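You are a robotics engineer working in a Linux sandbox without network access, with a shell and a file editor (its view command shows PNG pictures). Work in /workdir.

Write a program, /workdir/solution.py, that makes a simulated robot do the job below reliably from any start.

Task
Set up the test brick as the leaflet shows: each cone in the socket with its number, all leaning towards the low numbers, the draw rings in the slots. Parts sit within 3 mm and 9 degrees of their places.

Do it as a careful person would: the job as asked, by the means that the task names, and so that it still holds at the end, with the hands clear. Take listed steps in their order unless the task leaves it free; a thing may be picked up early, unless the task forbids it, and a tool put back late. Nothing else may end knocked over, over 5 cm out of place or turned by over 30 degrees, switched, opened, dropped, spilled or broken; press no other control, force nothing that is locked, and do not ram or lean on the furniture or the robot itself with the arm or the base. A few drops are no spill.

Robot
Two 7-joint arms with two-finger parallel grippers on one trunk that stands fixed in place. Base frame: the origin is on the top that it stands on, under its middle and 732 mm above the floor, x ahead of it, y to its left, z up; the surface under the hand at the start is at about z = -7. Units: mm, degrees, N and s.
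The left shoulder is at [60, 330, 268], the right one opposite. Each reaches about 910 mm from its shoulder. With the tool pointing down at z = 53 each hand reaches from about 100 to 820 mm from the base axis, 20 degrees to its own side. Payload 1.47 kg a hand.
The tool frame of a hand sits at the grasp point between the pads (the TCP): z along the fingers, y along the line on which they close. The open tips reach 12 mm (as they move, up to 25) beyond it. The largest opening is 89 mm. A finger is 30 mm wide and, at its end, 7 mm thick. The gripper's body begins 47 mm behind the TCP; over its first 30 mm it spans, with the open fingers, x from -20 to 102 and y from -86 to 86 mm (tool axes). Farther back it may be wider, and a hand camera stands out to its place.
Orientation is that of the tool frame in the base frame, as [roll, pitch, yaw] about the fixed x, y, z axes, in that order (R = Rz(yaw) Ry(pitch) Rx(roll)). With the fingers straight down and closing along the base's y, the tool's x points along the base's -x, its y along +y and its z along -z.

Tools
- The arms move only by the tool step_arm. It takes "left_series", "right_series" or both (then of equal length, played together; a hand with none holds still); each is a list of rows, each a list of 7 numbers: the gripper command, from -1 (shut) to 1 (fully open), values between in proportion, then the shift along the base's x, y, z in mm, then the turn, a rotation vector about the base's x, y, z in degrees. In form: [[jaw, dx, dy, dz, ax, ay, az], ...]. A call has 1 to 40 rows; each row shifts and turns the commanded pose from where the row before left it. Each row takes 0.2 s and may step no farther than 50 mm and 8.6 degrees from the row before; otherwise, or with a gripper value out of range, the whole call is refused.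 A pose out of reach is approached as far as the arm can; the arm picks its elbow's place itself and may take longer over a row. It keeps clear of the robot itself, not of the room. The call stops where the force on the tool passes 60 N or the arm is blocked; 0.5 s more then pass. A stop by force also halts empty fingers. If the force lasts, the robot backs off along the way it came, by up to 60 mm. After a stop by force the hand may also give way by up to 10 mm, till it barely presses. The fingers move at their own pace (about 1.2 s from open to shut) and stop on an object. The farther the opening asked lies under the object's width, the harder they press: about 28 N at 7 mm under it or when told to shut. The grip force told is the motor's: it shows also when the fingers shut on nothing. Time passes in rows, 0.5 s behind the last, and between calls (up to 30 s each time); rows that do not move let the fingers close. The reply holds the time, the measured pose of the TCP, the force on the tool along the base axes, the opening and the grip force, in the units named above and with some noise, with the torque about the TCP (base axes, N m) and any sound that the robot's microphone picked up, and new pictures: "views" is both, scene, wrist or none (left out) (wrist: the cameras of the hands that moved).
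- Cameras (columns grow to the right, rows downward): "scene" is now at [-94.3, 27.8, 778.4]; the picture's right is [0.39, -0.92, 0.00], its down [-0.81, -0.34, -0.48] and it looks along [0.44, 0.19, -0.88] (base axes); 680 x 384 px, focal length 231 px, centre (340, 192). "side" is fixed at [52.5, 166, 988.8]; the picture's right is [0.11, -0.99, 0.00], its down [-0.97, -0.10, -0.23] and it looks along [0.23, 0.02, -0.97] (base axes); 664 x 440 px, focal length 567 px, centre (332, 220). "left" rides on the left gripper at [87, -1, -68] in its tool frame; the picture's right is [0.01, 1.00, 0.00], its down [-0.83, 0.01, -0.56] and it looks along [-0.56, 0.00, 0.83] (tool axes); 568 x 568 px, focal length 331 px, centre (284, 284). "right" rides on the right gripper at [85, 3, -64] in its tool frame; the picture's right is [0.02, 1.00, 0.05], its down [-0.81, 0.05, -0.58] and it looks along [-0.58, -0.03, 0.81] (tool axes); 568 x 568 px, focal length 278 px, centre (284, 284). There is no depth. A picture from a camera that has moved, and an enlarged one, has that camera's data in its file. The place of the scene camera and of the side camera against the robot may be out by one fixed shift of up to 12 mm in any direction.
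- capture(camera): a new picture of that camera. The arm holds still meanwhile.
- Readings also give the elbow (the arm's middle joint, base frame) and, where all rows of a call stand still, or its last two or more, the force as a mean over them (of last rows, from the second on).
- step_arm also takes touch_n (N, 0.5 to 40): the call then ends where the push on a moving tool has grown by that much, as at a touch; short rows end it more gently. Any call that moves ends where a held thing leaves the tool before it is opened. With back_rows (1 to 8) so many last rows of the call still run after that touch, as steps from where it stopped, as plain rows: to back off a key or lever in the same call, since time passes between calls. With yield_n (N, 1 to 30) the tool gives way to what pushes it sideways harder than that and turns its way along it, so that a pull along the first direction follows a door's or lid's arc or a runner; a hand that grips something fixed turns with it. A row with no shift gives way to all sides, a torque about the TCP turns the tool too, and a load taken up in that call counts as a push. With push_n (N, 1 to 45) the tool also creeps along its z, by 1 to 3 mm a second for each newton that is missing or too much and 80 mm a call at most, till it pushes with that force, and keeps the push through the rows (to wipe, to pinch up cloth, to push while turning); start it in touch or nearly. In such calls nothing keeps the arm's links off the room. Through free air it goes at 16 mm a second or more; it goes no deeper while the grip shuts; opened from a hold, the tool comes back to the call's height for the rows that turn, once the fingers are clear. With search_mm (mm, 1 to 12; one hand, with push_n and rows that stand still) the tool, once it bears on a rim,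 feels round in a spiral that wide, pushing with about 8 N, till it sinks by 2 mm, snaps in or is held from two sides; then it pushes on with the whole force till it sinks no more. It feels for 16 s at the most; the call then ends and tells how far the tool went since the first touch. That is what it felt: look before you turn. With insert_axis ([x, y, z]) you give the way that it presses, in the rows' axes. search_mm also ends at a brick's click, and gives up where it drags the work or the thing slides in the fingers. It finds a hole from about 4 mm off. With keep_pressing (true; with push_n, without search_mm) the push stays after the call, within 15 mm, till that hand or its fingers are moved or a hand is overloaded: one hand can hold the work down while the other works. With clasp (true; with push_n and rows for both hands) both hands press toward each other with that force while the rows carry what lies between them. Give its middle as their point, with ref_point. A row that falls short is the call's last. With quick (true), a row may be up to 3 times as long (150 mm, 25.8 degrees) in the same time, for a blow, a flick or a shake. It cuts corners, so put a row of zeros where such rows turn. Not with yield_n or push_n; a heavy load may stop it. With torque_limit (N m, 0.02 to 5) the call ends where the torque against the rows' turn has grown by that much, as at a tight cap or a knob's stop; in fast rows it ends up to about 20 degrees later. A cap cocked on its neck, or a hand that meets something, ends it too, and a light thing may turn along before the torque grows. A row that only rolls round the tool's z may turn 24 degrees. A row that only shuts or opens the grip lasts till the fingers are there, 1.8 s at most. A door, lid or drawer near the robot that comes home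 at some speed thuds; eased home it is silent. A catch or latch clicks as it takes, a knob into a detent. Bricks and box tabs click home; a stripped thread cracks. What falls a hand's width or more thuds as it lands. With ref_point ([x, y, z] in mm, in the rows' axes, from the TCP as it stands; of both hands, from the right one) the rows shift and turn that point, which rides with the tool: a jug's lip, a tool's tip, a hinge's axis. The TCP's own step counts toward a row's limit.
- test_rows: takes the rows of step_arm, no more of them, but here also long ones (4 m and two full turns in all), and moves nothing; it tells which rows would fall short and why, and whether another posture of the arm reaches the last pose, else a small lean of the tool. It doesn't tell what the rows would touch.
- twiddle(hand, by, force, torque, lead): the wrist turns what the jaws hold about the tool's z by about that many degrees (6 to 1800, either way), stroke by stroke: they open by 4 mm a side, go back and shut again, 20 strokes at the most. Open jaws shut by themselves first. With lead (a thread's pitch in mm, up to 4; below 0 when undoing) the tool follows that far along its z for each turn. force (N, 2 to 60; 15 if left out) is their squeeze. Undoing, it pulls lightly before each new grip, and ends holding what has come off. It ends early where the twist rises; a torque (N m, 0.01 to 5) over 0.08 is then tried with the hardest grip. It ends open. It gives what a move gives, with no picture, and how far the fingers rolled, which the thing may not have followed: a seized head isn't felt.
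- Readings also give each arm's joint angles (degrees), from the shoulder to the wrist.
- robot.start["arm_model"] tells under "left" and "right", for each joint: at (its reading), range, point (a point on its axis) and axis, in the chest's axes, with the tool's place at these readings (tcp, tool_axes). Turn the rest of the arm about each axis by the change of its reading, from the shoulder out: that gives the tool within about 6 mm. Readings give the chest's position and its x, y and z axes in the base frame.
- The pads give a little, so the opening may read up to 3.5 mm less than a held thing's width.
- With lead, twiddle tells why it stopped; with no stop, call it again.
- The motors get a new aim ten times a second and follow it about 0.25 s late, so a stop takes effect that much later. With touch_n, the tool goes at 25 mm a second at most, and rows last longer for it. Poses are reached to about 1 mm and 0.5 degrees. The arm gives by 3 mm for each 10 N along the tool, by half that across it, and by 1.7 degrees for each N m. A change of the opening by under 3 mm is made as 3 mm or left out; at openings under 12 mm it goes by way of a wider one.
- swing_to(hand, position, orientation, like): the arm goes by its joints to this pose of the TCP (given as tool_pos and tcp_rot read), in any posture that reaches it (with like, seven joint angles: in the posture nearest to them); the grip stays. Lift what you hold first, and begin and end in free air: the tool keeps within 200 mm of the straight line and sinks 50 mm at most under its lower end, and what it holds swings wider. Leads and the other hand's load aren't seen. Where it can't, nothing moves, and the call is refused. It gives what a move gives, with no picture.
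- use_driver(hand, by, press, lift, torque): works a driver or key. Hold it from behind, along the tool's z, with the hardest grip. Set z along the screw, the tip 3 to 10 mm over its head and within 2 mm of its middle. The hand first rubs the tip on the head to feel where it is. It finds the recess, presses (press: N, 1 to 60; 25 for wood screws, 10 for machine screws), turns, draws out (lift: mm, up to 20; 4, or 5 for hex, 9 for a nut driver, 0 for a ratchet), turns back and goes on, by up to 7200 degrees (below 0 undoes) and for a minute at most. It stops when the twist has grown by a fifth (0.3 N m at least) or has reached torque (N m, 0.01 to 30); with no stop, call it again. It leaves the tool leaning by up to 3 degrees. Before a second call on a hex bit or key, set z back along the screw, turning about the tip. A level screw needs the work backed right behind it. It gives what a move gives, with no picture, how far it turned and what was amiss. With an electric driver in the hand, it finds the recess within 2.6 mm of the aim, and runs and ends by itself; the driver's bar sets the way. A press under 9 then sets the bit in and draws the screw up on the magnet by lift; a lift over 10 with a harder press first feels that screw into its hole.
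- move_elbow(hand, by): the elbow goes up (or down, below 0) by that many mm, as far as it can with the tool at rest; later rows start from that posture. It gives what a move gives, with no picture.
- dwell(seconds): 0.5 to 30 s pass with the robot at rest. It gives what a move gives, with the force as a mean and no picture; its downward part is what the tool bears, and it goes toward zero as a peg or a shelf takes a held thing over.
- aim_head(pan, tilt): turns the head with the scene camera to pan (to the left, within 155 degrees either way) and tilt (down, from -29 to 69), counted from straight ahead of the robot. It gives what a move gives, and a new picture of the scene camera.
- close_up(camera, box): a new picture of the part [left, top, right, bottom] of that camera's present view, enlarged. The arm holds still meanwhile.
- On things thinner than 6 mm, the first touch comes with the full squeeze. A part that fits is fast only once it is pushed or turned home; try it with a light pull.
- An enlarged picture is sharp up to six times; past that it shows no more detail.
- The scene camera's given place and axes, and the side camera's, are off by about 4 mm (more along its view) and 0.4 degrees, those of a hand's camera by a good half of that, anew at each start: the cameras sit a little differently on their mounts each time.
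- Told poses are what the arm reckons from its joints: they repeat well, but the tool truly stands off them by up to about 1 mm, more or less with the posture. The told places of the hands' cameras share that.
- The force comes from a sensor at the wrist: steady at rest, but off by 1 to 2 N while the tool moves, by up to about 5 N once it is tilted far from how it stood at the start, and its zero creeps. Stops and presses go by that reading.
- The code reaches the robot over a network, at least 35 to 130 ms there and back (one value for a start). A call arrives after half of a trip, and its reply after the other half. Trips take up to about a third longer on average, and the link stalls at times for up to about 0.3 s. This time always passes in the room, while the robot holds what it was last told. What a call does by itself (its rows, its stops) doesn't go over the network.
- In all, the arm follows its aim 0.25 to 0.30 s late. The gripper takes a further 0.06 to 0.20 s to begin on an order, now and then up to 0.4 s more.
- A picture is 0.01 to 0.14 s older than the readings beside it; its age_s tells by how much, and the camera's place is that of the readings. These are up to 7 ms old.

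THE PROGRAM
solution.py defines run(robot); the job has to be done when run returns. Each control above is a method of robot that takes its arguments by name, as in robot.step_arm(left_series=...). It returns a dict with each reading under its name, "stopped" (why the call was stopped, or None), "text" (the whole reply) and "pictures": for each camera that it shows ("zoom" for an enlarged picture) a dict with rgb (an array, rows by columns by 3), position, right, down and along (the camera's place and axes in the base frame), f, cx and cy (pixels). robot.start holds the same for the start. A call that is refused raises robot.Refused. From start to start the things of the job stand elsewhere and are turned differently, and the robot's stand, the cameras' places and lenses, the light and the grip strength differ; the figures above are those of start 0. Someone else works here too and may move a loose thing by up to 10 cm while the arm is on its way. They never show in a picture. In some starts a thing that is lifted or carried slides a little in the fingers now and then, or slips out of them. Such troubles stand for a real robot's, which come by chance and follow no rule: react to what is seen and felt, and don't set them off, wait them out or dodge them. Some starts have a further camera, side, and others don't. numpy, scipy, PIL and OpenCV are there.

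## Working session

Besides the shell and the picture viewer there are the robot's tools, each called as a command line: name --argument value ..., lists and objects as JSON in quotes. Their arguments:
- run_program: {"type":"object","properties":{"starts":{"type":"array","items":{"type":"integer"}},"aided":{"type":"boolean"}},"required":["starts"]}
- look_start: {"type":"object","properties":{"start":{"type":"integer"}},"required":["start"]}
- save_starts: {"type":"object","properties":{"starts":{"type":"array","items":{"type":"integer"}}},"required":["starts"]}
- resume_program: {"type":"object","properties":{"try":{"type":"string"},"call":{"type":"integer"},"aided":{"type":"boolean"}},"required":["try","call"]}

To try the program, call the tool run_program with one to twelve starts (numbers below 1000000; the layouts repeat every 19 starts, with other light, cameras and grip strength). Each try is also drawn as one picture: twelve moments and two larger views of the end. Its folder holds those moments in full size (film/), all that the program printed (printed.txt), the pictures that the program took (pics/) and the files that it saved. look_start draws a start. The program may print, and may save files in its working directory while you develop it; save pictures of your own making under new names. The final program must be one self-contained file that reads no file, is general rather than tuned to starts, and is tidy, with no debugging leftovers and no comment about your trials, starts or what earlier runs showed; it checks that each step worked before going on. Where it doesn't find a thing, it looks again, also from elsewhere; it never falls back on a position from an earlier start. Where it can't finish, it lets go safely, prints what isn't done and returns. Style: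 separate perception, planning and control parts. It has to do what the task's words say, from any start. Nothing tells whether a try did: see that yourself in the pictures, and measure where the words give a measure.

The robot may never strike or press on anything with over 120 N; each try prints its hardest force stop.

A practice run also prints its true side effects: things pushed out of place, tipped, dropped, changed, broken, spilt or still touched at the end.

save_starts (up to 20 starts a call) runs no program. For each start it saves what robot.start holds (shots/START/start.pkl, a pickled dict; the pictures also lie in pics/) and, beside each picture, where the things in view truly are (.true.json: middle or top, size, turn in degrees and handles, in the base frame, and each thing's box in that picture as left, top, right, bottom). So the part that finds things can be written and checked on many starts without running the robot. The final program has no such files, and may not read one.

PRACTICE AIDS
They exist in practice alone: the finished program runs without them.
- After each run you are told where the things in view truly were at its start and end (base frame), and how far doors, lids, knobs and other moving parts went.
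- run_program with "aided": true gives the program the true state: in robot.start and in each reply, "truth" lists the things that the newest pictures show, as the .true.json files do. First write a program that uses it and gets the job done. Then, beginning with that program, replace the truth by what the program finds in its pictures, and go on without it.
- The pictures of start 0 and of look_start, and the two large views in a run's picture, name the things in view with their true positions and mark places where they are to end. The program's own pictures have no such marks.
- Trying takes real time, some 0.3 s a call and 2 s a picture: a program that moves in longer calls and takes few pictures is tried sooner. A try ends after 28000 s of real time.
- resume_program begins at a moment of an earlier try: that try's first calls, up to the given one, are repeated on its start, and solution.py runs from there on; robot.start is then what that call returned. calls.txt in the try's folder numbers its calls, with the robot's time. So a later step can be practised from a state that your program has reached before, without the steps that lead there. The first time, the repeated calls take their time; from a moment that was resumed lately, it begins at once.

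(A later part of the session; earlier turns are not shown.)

```bash
cd /workdir && ls && sh build.sh && cp lib.py solution.py && wc -l solution.py && cat src/h_job.py
```

```text
a.txt
b.txt
bench.pkl
bench0.pkl
bench1.pkl
build.sh
cal0.pkl
col.npy
dev.py
devtail.py
e.py
e1.py
e10.py
e2.py
e3.py
e4.py
e5.py
e6.py
e7.py
e8.py
e9.py
ev.py
exp_lib.py
extra.py
extra_drop.py
extra_moved.py
f.sh
lib.py
mont.py
odd.py
pics
replay.py
runs
shots
show.py
sim.py
simplot.py
solution.py
src
src_v1
src_v2
src_v3
src_v4
st.py
start0
sub.py
t1.py
t10.py
t11.py
t12.py
t13.py
t14.py
t15.py
t16.py
t17.py
t18.py
t19.py
t2.py
t20.py
t21.py
t22.py
t23.py
t24.py
t25.py
t26.py
t27.py
t28.py
t29.py
t3.py
t30.py
t31.py
t32.py
t33.py
t34.py
t35.py
t36.py
t37.py
t38.py
t39.py
t4.py
t40.py
t41.py
t42.py
t43.py
t44.py
t45.py
t46.py
t47.py
t48.py
t49.py
t5.py
t50.py
t51.py
t52.py
t53.py
t54.py
t55.py
t56.py
t57.py
t58.py
t59.py
t6.py
t60.py
t61.py
t62.py
t7.py
t8.py
t9.py
v
worlds.pkl
2241 solution.py


# ======================================================================================
# The job
# ======================================================================================

FIXED_CAMERA_DOUBT = 30.0
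TROUBLES = (Setback, Slip, ValueError, cv2.error)  # The last two come of useless pictures.


class Impasse(Setback):
    """Trying again at once would not help."""


class Scout:
    """Looks for the things and keeps what is known of them up to date."""

    def __init__(self, body, world, pilot):
        self.body, self.world, self.pilot = body, world, pilot
        self.glimpses = collections.deque(maxlen=8)

    def look(self, camera):
        """A whole picture. One that shows open fingers also tells where their camera sits."""
        view = self.body.look(camera)
        for arm in self.body.arms:
            if arm.name == camera and arm.correction is None and arm.opening > FULL_OPENING - 1:
                arm.correction = calibrate(View(self.body.pictures[camera]), arm.tool)
                return self.body.view(camera, self.body.pictures[camera])
        return view

    def cameras(self):
        """Cameras that overlook the bench: first the fixed ones, then the hands' from many places."""
        yield from (camera for camera in ("scene", "side") if camera in self.body.pictures)
        for x, y in ((-270, 0), (0, -50), (270, 0), (-300, -220), (300, -220), (0, -270),
                     (-420, 180), (420, 180)):
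            with contextlib.suppress(Setback):
                yield self.pilot.visit(apply(self.world.area(), [x, y, 0]), 400)
        for arm in self.body.arms:
            self.pilot.park(arm)
        yield "scene"

    def search(self, things):
        """Looks all over the bench for some blocks and parts; returns those it does not find."""
        for camera in self.cameras():
            view = self.look(camera)
            things = [thing for thing in things if not (
                self.spot_part if isinstance(thing, Part) else self.spot_block)(thing, camera, view)]
            if not things:
                break
        return things

    def spot_block(self, shape, camera, view):
        world = self.world
        others = world.screens(shape, *(part for part in world.parts if part.pose is not None))
        for rough in find_blocks(view, shape, world.area(), world.scale, others)[:2]:
            close = self.body.zoom(camera, apply(rough.pose, shape.corners), 45)
            match = best_of(find_blocks(close, shape, world.area(), world.scale, others))
            if match.quality > GOOD_BLOCK:
                world.move_block(shape, match.pose)
                return True
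        return False

    def track_block(self, shape, camera, view):
        """Whether a block shows in the view, where it was or elsewhere."""
        match = fit_block(view, shape, self.world.blocks[shape], 4, self.world.screens(shape))
        if match.quality > GOOD_BLOCK:
            self.world.move_block(shape, match.pose)
        return match.quality > GOOD_BLOCK or self.spot_block(shape, camera, view)

    def require_block(self, shape, camera, view):
        """Makes sure of a block that should be in the view; else looks for it from elsewhere."""
        if not self.track_block(shape, camera, view):
            raise Setback("a block is gone" if self.search([shape]) else "a block was moved")

    def spot_part(self, part, camera, view):
        """Finds a loose part by its colour and shape; nearest to where it was, if that is known."""
        world = self.world
        others, doubt = world.screens(part), 0.0 if camera in HANDS else FIXED_CAMERA_DOUBT
        blobs = find_blobs(view, part.tint, world.area(), others)
        points = [view.on_plane(pixel, Z * (world.table + 25)) for pixel, _ in blobs[:4]]
        if part.last_seen is not None:
            points.sort(key=lambda point: length(point - part.last_seen))
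        for point in points:
            close = self.body.zoom(camera, [point], 65)
            blobs = find_blobs(close, part.tint, world.area(), others)[:3]
            if not blobs:
                continue
            glimpse = Glimpse(close, *min(blobs, key=lambda blob: length(blob[0] - close.project(point))))
            match = find_part(glimpse, part.shape, world.rests(part.shape, point),
                              lambda pose: world.bears(part, pose), others)
            if camera in HANDS and (part.shape is CONE or match.quality < GOOD_PART):
                match = self.triangulate(part, glimpse, match)
            if match.quality > GOOD_PART and not world.is_taken(part, match.pose, doubt):
                world.place(part, match.pose, doubt)
                return True
        return False

    def triangulate(self, part, glimpse, match):
        """One view does not tell how a cone or a leaning ring lies; this adds an earlier one."""
        world, matches = self.world, []
        for other, earlier, earlier_match in self.glimpses:
            centre = crossing([earlier, glimpse]) if other is part else None
            if centre is None or not -15 < centre[2] - world.table < 100:
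                continue
            sightings = [Sighting(view, part.shape, view.likeness(colour), world.solids(part))
                         for view, _, colour in (earlier, glimpse)]
            matches += [polish(sightings, pose, RESTING)
                        for quality, pose in (earlier_match, match) if quality > 0.5]
            if best_of(matches).quality < CLEAR_PART:
                quality, pose = find_tumbled(sightings, part.shape, world.scale, centre)
                matches.append(Match(quality - 0.05, pose))
        self.glimpses.append((part, glimpse, match))
        if match.quality > GOOD_PART:
            part.last_seen = apply(match.pose, part.shape.middle)
        return best_of(matches)

    def recognise(self, part, view, spread):
        """Whether a part is about where it is thought to be; if so, its pose is refined."""
        match = fit_part(view, part.shape, part.pose, spread, self.world.screens(part))
        if match.quality > GOOD_PART:
            self.world.place(part, match.pose)
        return match.quality > GOOD_PART

    def align(self, shape, view):
        """Whether a block is just where it is thought to be; if so, its pose is refined."""
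        world = self.world
        match = fit_block(view, shape, world.blocks[shape], 2, world.screens(shape), height_doubt=1.0)
        if match.quality > GOOD_BLOCK:
            world.move_block(shape, match.pose)
        return match.quality > GOOD_BLOCK

    def examine(self, part, camera):
        """Measures a part against its block in one picture; tells whether both were found."""
        view = self.body.zoom(camera, apply(part.pose, part.shape.corners), 35)
        return self.align(part.carrier, view) and any(
            self.recognise(part, view, spread) for spread in (SEATED, LOOSE))

    def locate(self, part):
        """Takes a close look at a part, wherever it has got to."""
        world = self.world
        self.glimpses.clear()
        for _ in range(3):
            eyes = []
            while part.last_seen is not None and len(eyes) < 3:
                camera = self.pilot.visit(part.last_seen, 270 + 50 * len(eyes), eyes)
                view = self.look(camera)
                eyes.append(view.eye)
                for shape, pose in list(world.blocks.items()):
                    if shape is part.carrier:
                        self.require_block(shape, camera, view)
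                    elif view.shows(pose[:3, 3]):
                        self.track_block(shape, camera, view)
                if part.carrier and self.examine(part, camera) or self.spot_part(part, camera, view):
                    return
            world.place(part, None)
            if self.search([part]):
                break
        raise Impasse(f"{part.name} cannot be found")

    def close_view(self, shape, eyes):
        """An enlarged view of a block, from a side not looked from yet."""
        for _ in range(3):
            with contextlib.suppress(Setback):
                camera = self.pilot.visit(self.world.blocks[shape][:3, 3], 270, eyes)
                self.require_block(shape, camera, self.look(camera))
                corners = apply(self.world.blocks[shape], shape.corners)
                return self.body.zoom(camera, np.vstack([corners, corners + 50 * Z]), 5)
        raise Setback("a block cannot be seen from close by")

    def measure_kit(self):
        """Takes the bench's height and the kit's size from views of the brick."""
        world, views = self.world, []
        for _ in range(6):
            view = self.close_view(BRICK, [view.eye for view, _ in views])
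            views = [(earlier, pose) for earlier, pose in views if is_near(pose, world.blocks[BRICK], 12, 1.5)]
            views.append((view, world.blocks[BRICK]))
            if len(views) > 2:
                match = measure_block([view for view, _ in views], BRICK, world.blocks[BRICK],
                                      world.solids(BRICK))
                if match.quality > GOOD_BLOCK:
                    return world.gauge(match.pose)
                del views[0]
        raise Setback("the brick cannot be measured")

    def measure_leaflet(self):
        """Looks at both ends of the leaflet from the front, to know how near the hands may come."""
        world, sightings = self.world, []
        for side in (-1, 1):
            target, *flanks = apply(world.leaflet, [[110 * side, -130, 0], [330 * side, -130, 300],
                                                    [110 * side, 90, 300]])
            view = self.look(self.pilot.visit(target, 360, flanks))
            sightings.append(leaflet_sighting(view, world.area()))
        guess = shift(Z * (world.table - world.leaflet[2, 3])) @ world.leaflet
        match = best_of(fit_leaflet(sightings, guess @ shift(aside), (25, 18, 12, 8, 5, 3, 2))
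                        for aside in [np.zeros(3), *circle(18, 6)])
        if match.quality > GOOD_BLOCK:
            world.place_leaflet(match.pose, doubt=4.0)

    def read_holder(self):
        """Finds how each cone stands in the holder, and tells them apart by their colours."""
        world, eyes = self.world, []
        matches, colours = [[] for _ in HOLES], [[] for _ in HOLES]
        while len(eyes) < 5 and min(consensus(found).quality for found in matches) < 1.5:
            view = self.close_view(HOLDER, eyes)
            eyes.append(view.eye)
            holder = world.blocks[HOLDER]
            for k, hole in enumerate(HOLES):
                match, colour = find_cone_in_hole(view, holder @ shift(hole - HOLE_DEPTH * Z), world.solids())
                if match.quality > GOOD_PART:
                    matches[k].append(Match(match.quality, inverse(holder) @ match.pose))
                    colours[k].append(colour)
        filled = [k for k, found in enumerate(matches) if found]
        for k, index in zip(filled, name_cones([np.median(colours[k], 0) for k in filled])):
            world.place(world.cones[index], world.blocks[HOLDER] @ consensus(matches[k]).pose)


class Handler:
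    """Picks parts up and sets them down."""

    def __init__(self, body, world, pilot, scout):
        self.body, self.world, self.pilot, self.scout = body, world, pilot, scout
        self.moved = 0

    def aim(self, arm, part, doubt):
        """Looks at a part from the hand that comes for it."""
        lean = 0 if is_resting(part.shape, part.pose) else 2
        view = self.body.zoom(arm.name, apply(part.pose, part.shape.corners), 14)
        found = self.scout.recognise(part, view, [doubt, doubt, 0.5, lean, lean, 2.5 * doubt])
        if not found and self.pilot.planner(arm).sees(arm.tool, part.pose[:3, 3]):
            raise Setback(f"{part.name} is not where it was")

    def take(self, part, transfer):
        body, arm = self.body, transfer.arm
        relative = inverse(part.pose) @ transfer.grip.tool
        arm.tried.append(transfer.grip.tool)
        self.pilot.employ(arm)
        body.grip(arm, transfer.opening)
        self.pilot.travel(arm, hover(transfer.grip.tool, part.shape, part.pose))
        self.aim(arm, part, 3)
        tool = part.pose @ relative
        body.settle(arm, hover(tool, part.shape, part.pose), within=1)
        body.move(arm, [tool], step=5, touch_n=7)
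        self.aim(arm, part, 2)
        body.settle(arm, part.pose @ relative)
        if transfer.grip.grazing and body.follow(arm, [shift(-12 * Z) @ arm.tool], step=1, touch_n=3):
            advance = tip_reach(transfer.grip.width) - tip_reach(arm.opening)
            body.settle(arm, shift(Z * (advance + 0.6)) @ arm.tool)
        body.grip(arm, transfer.grip.width - 9 if transfer.grip.grazing else 0)
        if abs(arm.opening + 1.5 - transfer.grip.width) > 3.5:
            body.grip(arm, transfer.opening)
            raise Setback(f"the fingers did not close on {part.name}")
        arm.part, arm.hold, arm.hold_opening = part, inverse(arm.tool) @ part.pose, arm.opening
        self.world.place(part, None)
        body.move(arm, [shift(20 * Z) @ arm.tool], step=7)

    def see_hold(self, arm, view):
        """Measures how the part sits in the fingers; they close further on a cone that slides."""
        shape, guess, slide = arm.part.shape, arm.tool @ arm.hold, 4.0
        if shape is CONE and arm.opening < CONE_HEIGHT / 2:
            guess, slide = guess @ shift(Z * (arm.opening - arm.hold_opening) / CONE_TAPER), 2.5
        frame = pad_frame(apply(arm.tool, Z * tip_reach(arm.opening)), arm.tool[:3, 1])
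        others = self.world.solids()
        match = fit_part(view, shape, guess, [1.8, 1.2, slide, 4, 3, 2], others, frame)
        if match.quality < CLEAR_PART:
            slid = find_held(view, shape, guess, frame, others)
            match = best_of([match, Match(slid.quality - 0.04, slid.pose)])
        arm.hold = inverse(arm.tool) @ (match.pose if match.quality > GOOD_PART else guess)
        arm.hold_opening = arm.opening

    def lower(self, arm, seated, depth):
        """Feels the held part down into a seat of this depth; tells whether it went in."""
        body = self.body
        body.settle(arm, shift(Z * (depth + 5)) @ seated, within=1)
        path = [shift(Z * height) @ seated for height in (depth + 3, -7)]
        if not any(body.follow(arm, path[first:], step=2, touch_n=6) for first in (0, 1, 1)):
            raise Setback(f"there is nothing under {arm.part.name}")
        touched = (arm.tool - seated)[2, 3]
        if touched < 3.5 or depth < 1:
            return touched < 5
        if touched > depth + 2.5:
            arm.hold = inverse(arm.tool) @ shift(Z * (depth - touched)) @ arm.tool @ arm.hold
            return False
        body.follow(arm, [arm.tool] * 3, push_n=8, search_mm=3, insert_axis=[0, 0, -1])
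        return (arm.tool - seated)[2, 3] < max(3, touched - 6)

    def put(self, arm, goal):
        """Sets the held part down at a goal in or on a block; tells whether it got there."""
        body, world, scout, part = self.body, self.world, self.scout, arm.part
        block = world.block_under(part, goal)
        seat = inverse(world.blocks[block]) @ goal
        depth = -apply(seat, part.shape.corners)[:, 2].min() * world.scale

        def seated():
            return world.blocks[block] @ seat @ inverse(arm.hold)

        def check_plan():
            if not is_near(planned, seated(), 20, 9):
                raise Setback(f"{part.name} has shifted in the fingers, or its place was moved")

        planned = seated()
        arm.tried.append(planned)
        self.pilot.travel(arm, self.pilot.above(arm, planned))
        scout.require_block(block, arm.name, body.look(arm.name))
        self.see_hold(arm, body.zoom(arm.name, apply(arm.tool @ arm.hold, part.shape.corners), 20))
        check_plan()
        body.move(arm, [shift(Z * (depth + 36)) @ seated()], step=15)
        for _ in range(3):
            body.move(arm, [shift(Z * (depth + 18)) @ seated()], step=5, touch_n=8)
            view = body.zoom(arm.name, [apply(world.blocks[block] @ seat, Z * (depth + 15))], 50)
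            if not scout.align(block, view):
                raise Setback(f"the place for {part.name} is not where it was")
            self.see_hold(arm, view)
            check_plan()
            if self.lower(arm, seated(), depth):
                break
        else:
            return False
        self.release(arm, world.blocks[block] @ seat)
        if not scout.examine(part, arm.name):
            raise Setback(f"{part.name} does not stand as it was put")
        return True

    def release(self, arm, pose):
        """Opens the fingers and draws them off a part that has come to rest at this pose."""
        part, arm.part = arm.part, None
        self.moved += 1
        self.world.place(part, pose)
        self.body.grip(arm, arm.opening + 1.5 + RELEASE)
        self.body.move(arm, [hover(arm.tool, part.shape, pose)], step=12)

    def let_go(self, arm):
        """Leaves the held part on whatever is under it."""
        height = apply(arm.tool @ arm.hold, arm.part.shape.corners)[:, 2].min() - self.world.table
        self.body.follow(arm, [shift(-Z * (height + 3)) @ arm.tool], step=5, touch_n=5)
        self.release(arm, arm.tool @ arm.hold)

    def withdraw(self):
        """Lifts the hands clear of the kit, and opens fingers that are shut on nothing."""
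        for arm in self.body.arms:
            for _ in range(2):
                with contextlib.suppress(Setback, Slip):
                    self.pilot.rise(arm)
                    if arm.opening < SHUT:
                        self.body.grip(arm, 45)


class Job:
    def __init__(self, robot):
        self.body = body = Body(robot)
        for arm in body.arms:
            arm.correction = calibrate(View(body.pictures[arm.name]), arm.tool)
        self.world = world = World(*self.get_bearings(), body.arms)
        self.pilot = Pilot(body, world)
        self.scout = Scout(body, world, self.pilot)
        self.handler = Handler(body, world, self.pilot, self.scout)
        self.pending = list(world.parts)

    def overviews(self):
        body = self.body
        yield body.view("scene", body.pictures["scene"])
        for pan, tilt in ((0, 50), (35, 50), (-35, 50)):
            yield body.view("scene", body.call("aim_head", pan=pan, tilt=tilt)["pictures"]["scene"])
        yield from (body.look(camera) for camera in ("side", *HANDS) if camera in body.pictures)

    def get_bearings(self):
        """The poses of the leaflet and of the bench."""
        for view in self.overviews():
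            leaflet = find_leaflet(view)
            if leaflet is not None:
                near = [self.body.view(hand, self.body.pictures[hand]) for hand in HANDS]
                return leaflet, find_bench([view, *near], leaflet)
        raise Impasse("the leaflet cannot be found")

    def survey(self):
        world, scout = self.world, self.scout
        if scout.search([BRICK, HOLDER]):
            raise Impasse("the brick or the cones' holder cannot be found")
        scout.measure_kit()
        with contextlib.suppress(Setback):
            scout.measure_leaflet()
        scout.read_holder()
        scout.search([part for part in world.parts if part.pose is None])

    def choose(self, part, pose, goals):
        """The transfers of a part from this pose to one of the goals, the best first."""
        options = []
        for extra, arm in zip((0, 4), self.pilot.arms):
            found = self.pilot.prospect(arm, part).transfers(part, pose, goals)
            options += [transfer._replace(cost=transfer.cost + extra) for transfer in found]
            if options and options[0].cost < 7:
                break
        return sorted(options, key=lambda transfer: transfer.cost)

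    def plan(self, part):
        """A part's next transfer, if any: to its place, or else to where it can be gripped better."""
        world = self.world

        def standing_up(pose):
            return (self.choose(part, pose, world.goals(part))
                    or self.choose(part, pose, world.stages(part)))[:1]

        options = standing_up(part.pose)
        steps = [] if options else self.choose(part, part.pose, world.perches(part, part.pose))
        while steps and len(options) < 4:
            first = steps[0]
            options += [first._replace(cost=first.cost + then.cost) for then in standing_up(first.goal)]
            steps = [step for step in steps if step.goal is not first.goal]
        return min(options, key=lambda transfer: transfer.cost, default=None)

    def plan_somehow(self, part):
        """If need be, plans with less clearance and with either arm free to make room."""
        for cramped in (False, True):
            self.world.cramped = cramped
            if transfer := self.plan(part):
                return transfer
            self.pilot.parked.clear()
        raise Impasse(f"there is no way to take {part.name}")

    def difficulty(self, part):
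        options = [] if part.pose is None else self.choose(part, part.pose, self.world.goals(part))
        return options[0].cost if options else 0.0

    def hand_with(self, part):
        return next((arm for arm in self.body.arms if arm.part is part), None)

    def advance(self, part, sure, regrip):
        """Makes one attempt to bring a part to its place, or to a stage if it needs a new grip."""
        world = self.world
        if arm := self.hand_with(part):
            planner = self.pilot.prospect(arm)
            choices = [world.goals(part), world.stages(part)][::-1 if regrip else 1]
            choices.append(world.perches(part, arm.tool @ arm.hold))
            goal = next((pose for pose in map(planner.delivery, choices) if pose is not None), None)
            if goal is None:
                self.handler.let_go(arm)
                raise Setback(f"{part.name} cannot be set down as it is held")
        else:
            if not sure:
                self.scout.locate(part)
            if world.is_set(part):
                return
            transfer = self.plan_somehow(part)
            self.handler.take(part, transfer)
            goal = transfer.goal
        if not self.handler.put(self.hand_with(part), goal):
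            raise Setback(f"{part.name} does not go in")

    def set_up(self, part):
        """Brings a part to its place, going on after setbacks; tells whether it got there."""
        sure, held_for = part.carrier is HOLDER, 0
        for _ in range(8):
            try:
                self.advance(part, sure, regrip=held_for % 4 == 3)
                if self.world.is_set(part):
                    return True
                sure = part.carrier is HOLDER
            except TROUBLES as setback:
                print(setback)
                if isinstance(setback, Impasse):
                    break
                sure = False
            finally:
                self.handler.withdraw()
            held_for = held_for + 1 if self.hand_with(part) else 0
        self.free_hands()
        return False

    def inspect(self):
        """The parts that are not clearly seen to sit in their places."""
        view = self.scout.close_view(BRICK, [])
        self.scout.align(BRICK, view)
        return [part for part in self.world.parts if not (
            part.carrier is BRICK and self.scout.recognise(part, view, SEATED) and self.world.is_set(part))]

    def do(self):
        self.survey()
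        for cone in self.world.cones:
            if self.set_up(cone):
                self.pending.remove(cone)
        for ring in sorted(self.world.rings, key=self.difficulty, reverse=True):
            if self.set_up(ring):
                self.pending.remove(ring)
        for _ in range(3):
            moved = self.handler.moved
            self.pending = [part for part in self.inspect() if not self.set_up(part)]
            if self.handler.moved == moved:
                break

    def free_hands(self):
        for arm in self.body.arms:
            if arm.part is not None:
                with contextlib.suppress(Setback, Slip):
                    self.handler.let_go(arm)
        self.handler.withdraw()

    def finish(self):
        """Leaves the hands empty and clear of the work, and reports."""
        self.free_hands()
        for arm in self.body.arms:
            self.pilot.park(arm)
        names = ", ".join(part.name for part in self.pending)
        print(f"Not done: {names}." if names else "All cones and rings sit in the brick.")


def run(robot):
    try:
        job = Job(robot)
    except Setback as setback:
        print(f"Nothing is done: {setback}.")
        return
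    try:
        job.do()
    except TROUBLES as setback:
        print(setback)
    finally:
        job.finish()
```

run_program --starts '[1001,1002,1003,1004,1005,1006,1007,1008,1009,1010]' --aided false

```text
start 1001: the program ran to its end; ended at 345 s after 270 calls; force stops 0; side effects: none; picture: runs/028_start1001/film.png
truly, at the start (base frame, mm): firing cone middle [248.0, 46.0, 44.0], turned -97.0 degrees; firing cone middle [392.0, 60.0, 44.0], turned -60.0 degrees; firing cone middle [280.0, -6.0, 44.0], turned -144.0 degrees; firing cone middle [367.0, 6.0, 44.0], turned 152.0 degrees; firing cone middle [321.0, 54.0, 44.0], turned 26.0 degrees; draw ring middle [913.0, -162.0, 26.0], turned 74.0 degrees; draw ring middle [541.0, 66.0, 26.0], turned -160.0 degrees; draw ring middle [812.0, -157.0, 26.0], turned -118.0 degrees; test brick middle [611.0, -128.0, 14.0], turned 37.0 degrees; leaflet middle [685.0, 204.0, 136.0], turned -15.0 degrees; cone holder middle [323.0, 28.0, 7.0], turned 6.0 degrees
truly, at the end (base frame, mm): firing cone middle [530.0, -158.0, 58.0], turned 38.0 degrees; firing cone middle [564.0, -133.0, 58.0], turned 38.0 degrees; firing cone middle [598.0, -107.0, 58.0], turned 37.0 degrees; firing cone middle [632.0, -82.0, 58.0], turned 37.0 degrees; firing cone middle [665.0, -56.0, 58.0], turned 37.0 degrees; draw ring middle [580.0, -196.0, 49.0], turned -143.0 degrees; draw ring middle [691.0, -111.0, 49.0], turned -143.0 degrees; draw ring middle [635.0, -153.0, 49.0], turned -143.0 degrees
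All cones and rings sit in the brick.

start 1002: the program ran to its end; ended at 363 s after 292 calls; force stops 0; side effects: none; picture: runs/028_start1002/film.png
truly, at the start (base frame, mm): firing cone middle [385.0, 356.0, 36.0], turned -81.0 degrees; firing cone middle [362.0, 411.0, 36.0], turned -65.0 degrees; firing cone middle [413.0, 477.0, 36.0], turned 174.0 degrees; firing cone middle [430.0, 413.0, 36.0], turned -149.0 degrees; firing cone middle [474.0, 467.0, 36.0], turned 85.0 degrees; draw ring middle [52.0, 142.0, 19.0], turned 69.0 degrees; draw ring middle [87.0, -100.0, 19.0], turned 11.0 degrees; draw ring middle [174.0, 239.0, 19.0], turned -31.0 degrees; leaflet middle [458.0, -67.0, 119.0], turned -127.0 degrees; test brick middle [275.0, 116.0, 7.0], turned -162.0 degrees; cone holder middle [409.0, 427.0, 1.0], turned -129.0 degrees
truly, at the end (base frame, mm): firing cone middle [364.0, 116.0, 49.0], turned -161.0 degrees; firing cone middle [326.0, 103.0, 49.0], turned -161.0 degrees; firing cone middle [287.0, 90.0, 49.0], turned -161.0 degrees; firing cone middle [248.0, 77.0, 49.0], turned -161.0 degrees; firing cone middle [211.0, 64.0, 49.0], turned -162.0 degrees; draw ring middle [203.0, 122.0, 40.0], turned 19.0 degrees; draw ring middle [332.0, 166.0, 40.0], turned 18.0 degrees; draw ring middle [267.0, 144.0, 40.0], turned 18.0 degrees; leaflet middle [458.0, -67.0, 119.0], turned -127.0 degrees; brush jar middle [177.0, -464.0, 59.0], turned 139.0 degrees
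All cones and rings sit in the brick.

start 1003: the program ran to its end; ended at 351 s after 276 calls; force stops 0; side effects: none; picture: runs/028_start1003/film.png
truly, at the start (base frame, mm): firing cone middle [118.0, -5.0, 37.0], turned -99.0 degrees; firing cone middle [203.0, -92.0, 37.0], turned -110.0 degrees; firing cone middle [181.0, -30.0, 37.0], turned -138.0 degrees; firing cone middle [123.0, -62.0, 37.0], turned 85.0 degrees; firing cone middle [246.0, -54.0, 37.0], turned -134.0 degrees; draw ring middle [307.0, -306.0, 20.0], turned 77.0 degrees; draw ring middle [466.0, -85.0, 20.0], turned -38.0 degrees; draw ring middle [688.0, -264.0, 20.0], turned -176.0 degrees; test brick middle [414.0, -185.0, 8.0], turned -36.0 degrees; leaflet middle [637.0, 12.0, 116.0], turned -23.0 degrees; cone holder middle [175.0, -52.0, 1.0], turned -21.0 degrees
truly, at the end (base frame, mm): firing cone middle [361.0, -115.0, 50.0], turned -36.0 degrees; firing cone middle [394.0, -138.0, 50.0], turned -36.0 degrees; firing cone middle [427.0, -162.0, 50.0], turned -36.0 degrees; firing cone middle [461.0, -186.0, 50.0], turned -36.0 degrees; firing cone middle [494.0, -211.0, 50.0], turned -36.0 degrees; draw ring middle [450.0, -250.0, 41.0], turned 144.0 degrees; draw ring middle [340.0, -170.0, 41.0], turned -36.0 degrees; draw ring middle [396.0, -211.0, 41.0], turned 144.0 degrees
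All cones and rings sit in the brick.

start 1004: the program ran to its end; ended at 342 s after 262 calls; force stops 0; side effects: none; picture: runs/028_start1004/film.png
truly, at the start (base frame, mm): firing cone middle [575.0, 190.0, 37.0], turned -33.0 degrees; firing cone middle [517.0, 143.0, 37.0], turned 28.0 degrees; firing cone middle [629.0, 229.0, 37.0], turned 152.0 degrees; firing cone middle [508.0, 201.0, 37.0], turned -55.0 degrees; firing cone middle [573.0, 253.0, 37.0], turned -170.0 degrees; draw ring middle [107.0, 101.0, 20.0], turned -141.0 degrees; draw ring middle [282.0, -49.0, 20.0], turned 47.0 degrees; draw ring middle [155.0, -5.0, 20.0], turned -3.0 degrees; leaflet middle [502.0, -105.0, 120.0], turned -133.0 degrees; cone holder middle [558.0, 207.0, 2.0], turned -141.0 degrees; test brick middle [274.0, 135.0, 9.0], turned -133.0 degrees
truly, at the end (base frame, mm): firing cone middle [349.0, 180.0, 50.0], turned -132.0 degrees; firing cone middle [321.0, 150.0, 50.0], turned -133.0 degrees; firing cone middle [295.0, 121.0, 50.0], turned -133.0 degrees; firing cone middle [267.0, 91.0, 50.0], turned -133.0 degrees; firing cone middle [241.0, 62.0, 50.0], turned -133.0 degrees; draw ring middle [207.0, 108.0, 41.0], turned -133.0 degrees; draw ring middle [253.0, 158.0, 41.0], turned 47.0 degrees; draw ring middle [298.0, 207.0, 41.0], turned 47.0 degrees; leaflet middle [502.0, -105.0, 120.0], turned -133.0 degrees; brush jar middle [100.0, -520.0, 61.0], turned 106.0 degrees
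All cones and rings sit in the brick.

start 1005: the program ran to its end; ended at 351 s after 277 calls; force stops 0; side effects: none; picture: runs/028_start1005/film.png
truly, at the start (base frame, mm): firing cone middle [72.0, -105.0, 45.0], turned -12.0 degrees; firing cone middle [116.0, -143.0, 45.0], turned 82.0 degrees; firing cone middle [203.0, -48.0, 45.0], turned 80.0 degrees; firing cone middle [136.0, -76.0, 45.0], turned -5.0 degrees; firing cone middle [194.0, -109.0, 45.0], turned -113.0 degrees; draw ring middle [589.0, -305.0, 28.0], turned 55.0 degrees; draw ring middle [536.0, -225.0, 28.0], turned 159.0 degrees; draw ring middle [611.0, -164.0, 28.0], turned -149.0 degrees; leaflet middle [575.0, 148.0, 131.0], turned -30.0 degrees; test brick middle [429.0, -46.0, 16.0], turned -15.0 degrees
truly, at the end (base frame, mm): firing cone middle [354.0, 3.0, 59.0], turned -15.0 degrees; firing cone middle [394.0, -7.0, 59.0], turned -16.0 degrees; firing cone middle [435.0, -18.0, 59.0], turned -15.0 degrees; firing cone middle [476.0, -30.0, 59.0], turned -15.0 degrees; firing cone middle [516.0, -41.0, 59.0], turned -16.0 degrees; draw ring middle [353.0, -58.0, 50.0], turned 165.0 degrees; draw ring middle [489.0, -95.0, 50.0], turned 165.0 degrees; draw ring middle [421.0, -76.0, 50.0], turned 165.0 degrees
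All cones and rings sit in the brick.

start 1006: the program ran to its end; ended at 380 s after 297 calls; force stops 0; side effects: none; picture: runs/028_start1006/film.png
truly, at the start (base frame, mm): firing cone middle [322.0, 403.0, 41.0], turned -96.0 degrees; firing cone middle [345.0, 344.0, 41.0], turned 16.0 degrees; firing cone middle [446.0, 452.0, 41.0], turned 144.0 degrees; firing cone middle [388.0, 467.0, 41.0], turned 33.0 degrees; firing cone middle [392.0, 401.0, 41.0], turned -15.0 degrees; draw ring middle [86.0, -175.0, 22.0], turned 82.0 degrees; draw ring middle [179.0, -14.0, 22.0], turned 158.0 degrees; draw ring middle [129.0, 186.0, 22.0], turned -114.0 degrees; leaflet middle [541.0, -12.0, 135.0], turned -134.0 degrees; cone holder middle [373.0, 417.0, 3.0], turned -134.0 degrees; test brick middle [333.0, 155.0, 10.0], turned -137.0 degrees
truly, at the end (base frame, mm): firing cone middle [419.0, 196.0, 55.0], turned -138.0 degrees; firing cone middle [387.0, 167.0, 55.0], turned -138.0 degrees; firing cone middle [355.0, 138.0, 55.0], turned -138.0 degrees; firing cone middle [322.0, 109.0, 55.0], turned -138.0 degrees; firing cone middle [290.0, 80.0, 55.0], turned -138.0 degrees; draw ring middle [313.0, 182.0, 45.0], turned 42.0 degrees; draw ring middle [367.0, 230.0, 45.0], turned -138.0 degrees; draw ring middle [259.0, 134.0, 45.0], turned -137.0 degrees; leaflet middle [541.0, -12.0, 135.0], turned -134.0 degrees
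All cones and rings sit in the brick.

start 1007: the program ran to its end; ended at 370 s after 280 calls; force stops 0; side effects: none; picture: runs/028_start1007/film.png
truly, at the start (base frame, mm): firing cone middle [342.0, 445.0, 38.0], turned 35.0 degrees; firing cone middle [401.0, 444.0, 38.0], turned 9.0 degrees; firing cone middle [322.0, 315.0, 38.0], turned 41.0 degrees; firing cone middle [294.0, 371.0, 38.0], turned -14.0 degrees; firing cone middle [359.0, 380.0, 38.0], turned -120.0 degrees; draw ring middle [411.0, 247.0, 21.0], turned -5.0 degrees; draw ring middle [192.0, -4.0, 21.0], turned 97.0 degrees; draw ring middle [353.0, 32.0, 21.0], turned -73.0 degrees; leaflet middle [564.0, 125.0, 122.0], turned -92.0 degrees; cone holder middle [338.0, 395.0, 2.0], turned -123.0 degrees; test brick middle [256.0, 150.0, 9.0], turned -100.0 degrees
truly, at the end (base frame, mm): firing cone middle [296.0, 229.0, 52.0], turned -101.0 degrees; firing cone middle [289.0, 188.0, 52.0], turned -100.0 degrees; firing cone middle [281.0, 147.0, 52.0], turned -100.0 degrees; firing cone middle [274.0, 106.0, 52.0], turned -100.0 degrees; firing cone middle [267.0, 65.0, 52.0], turned -100.0 degrees; draw ring middle [212.0, 88.0, 42.0], turned 80.0 degrees; draw ring middle [224.0, 156.0, 42.0], turned 80.0 degrees; draw ring middle [235.0, 224.0, 42.0], turned -100.0 degrees; brush jar middle [465.0, -392.0, 59.0], turned 134.0 degrees; leaflet middle [564.0, 125.0, 122.0], turned -92.0 degrees
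All cones and rings sit in the brick.

start 1008: the program ran to its end; ended at 334 s after 271 calls; force stops 0; side effects: none; picture: runs/028_start1008/film.png
truly, at the start (base frame, mm): firing cone middle [233.0, -84.0, 42.0], turned -94.0 degrees; firing cone middle [215.0, -18.0, 42.0], turned -135.0 degrees; firing cone middle [198.0, -138.0, 42.0], turned -66.0 degrees; firing cone middle [251.0, -149.0, 42.0], turned -141.0 degrees; firing cone middle [176.0, -55.0, 42.0], turned -166.0 degrees; draw ring middle [318.0, -262.0, 25.0], turned 178.0 degrees; draw ring middle [602.0, -474.0, 25.0], turned 73.0 degrees; draw ring middle [444.0, -347.0, 25.0], turned 44.0 degrees; leaflet middle [635.0, -24.0, 136.0], turned -41.0 degrees; test brick middle [470.0, -156.0, 14.0], turned -47.0 degrees; cone holder middle [211.0, -90.0, 7.0], turned -74.0 degrees
truly, at the end (base frame, mm): firing cone middle [433.0, -80.0, 55.0], turned -47.0 degrees; firing cone middle [460.0, -109.0, 55.0], turned -48.0 degrees; firing cone middle [486.0, -138.0, 55.0], turned -47.0 degrees; firing cone middle [514.0, -168.0, 55.0], turned -47.0 degrees; firing cone middle [541.0, -196.0, 55.0], turned -47.0 degrees; draw ring middle [493.0, -226.0, 46.0], turned 133.0 degrees; draw ring middle [447.0, -178.0, 46.0], turned 133.0 degrees; draw ring middle [402.0, -128.0, 46.0], turned 132.0 degrees
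All cones and rings sit in the brick.

start 1009: the program ran to its end; ended at 330 s after 264 calls; force stops 0; side effects: none; picture: runs/028_start1009/film.png
truly, at the start (base frame, mm): firing cone middle [547.0, 252.0, 44.0], turned 53.0 degrees; firing cone middle [674.0, 319.0, 44.0], turned -97.0 degrees; firing cone middle [623.0, 354.0, 44.0], turned 173.0 degrees; firing cone middle [545.0, 311.0, 44.0], turned -38.0 degrees; firing cone middle [607.0, 292.0, 44.0], turned 48.0 degrees; draw ring middle [83.0, 150.0, 27.0], turned -90.0 degrees; draw ring middle [203.0, 28.0, 27.0], turned 73.0 degrees; draw ring middle [459.0, 85.0, 27.0], turned -91.0 degrees; leaflet middle [555.0, -22.0, 128.0], turned -142.0 degrees; test brick middle [347.0, 128.0, 15.0], turned -90.0 degrees; cone holder middle [596.0, 310.0, 7.0], turned -152.0 degrees
truly, at the end (base frame, mm): firing cone middle [375.0, 212.0, 58.0], turned -90.0 degrees; firing cone middle [375.0, 170.0, 58.0], turned -89.0 degrees; firing cone middle [375.0, 127.0, 58.0], turned -90.0 degrees; firing cone middle [375.0, 86.0, 58.0], turned -90.0 degrees; firing cone middle [375.0, 43.0, 58.0], turned -90.0 degrees; draw ring middle [315.0, 56.0, 49.0], turned -90.0 degrees; draw ring middle [316.0, 196.0, 49.0], turned 90.0 degrees; draw ring middle [316.0, 126.0, 49.0], turned -90.0 degrees
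All cones and rings sit in the brick.

start 1010: the program ran to its end; ended at 348 s after 271 calls; force stops 0; side effects: none; picture: runs/028_start1010/film.png
truly, at the start (base frame, mm): firing cone middle [619.0, 243.0, 37.0], turned 159.0 degrees; firing cone middle [649.0, 368.0, 37.0], turned 0.0 degrees; firing cone middle [708.0, 356.0, 37.0], turned -176.0 degrees; firing cone middle [595.0, 299.0, 37.0], turned -12.0 degrees; firing cone middle [664.0, 301.0, 37.0], turned -89.0 degrees; draw ring middle [360.0, -16.0, 20.0], turned 140.0 degrees; draw ring middle [154.0, 74.0, 20.0], turned 115.0 degrees; draw ring middle [187.0, 287.0, 20.0], turned 108.0 degrees; leaflet middle [657.0, 70.0, 116.0], turned -131.0 degrees; test brick middle [367.0, 162.0, 8.0], turned -124.0 degrees; cone holder middle [643.0, 317.0, 1.0], turned -127.0 degrees
truly, at the end (base frame, mm): firing cone middle [436.0, 220.0, 51.0], turned -124.0 degrees; firing cone middle [413.0, 184.0, 51.0], turned -124.0 degrees; firing cone middle [389.0, 149.0, 51.0], turned -123.0 degrees; firing cone middle [367.0, 114.0, 51.0], turned -123.0 degrees; firing cone middle [344.0, 79.0, 51.0], turned -123.0 degrees; draw ring middle [340.0, 181.0, 42.0], turned -123.0 degrees; draw ring middle [378.0, 238.0, 42.0], turned -124.0 degrees; draw ring middle [301.0, 122.0, 42.0], turned 56.0 degrees; brush jar middle [190.0, -470.0, 60.0], turned 136.0 degrees
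All cones and rings sit in the brick.
```

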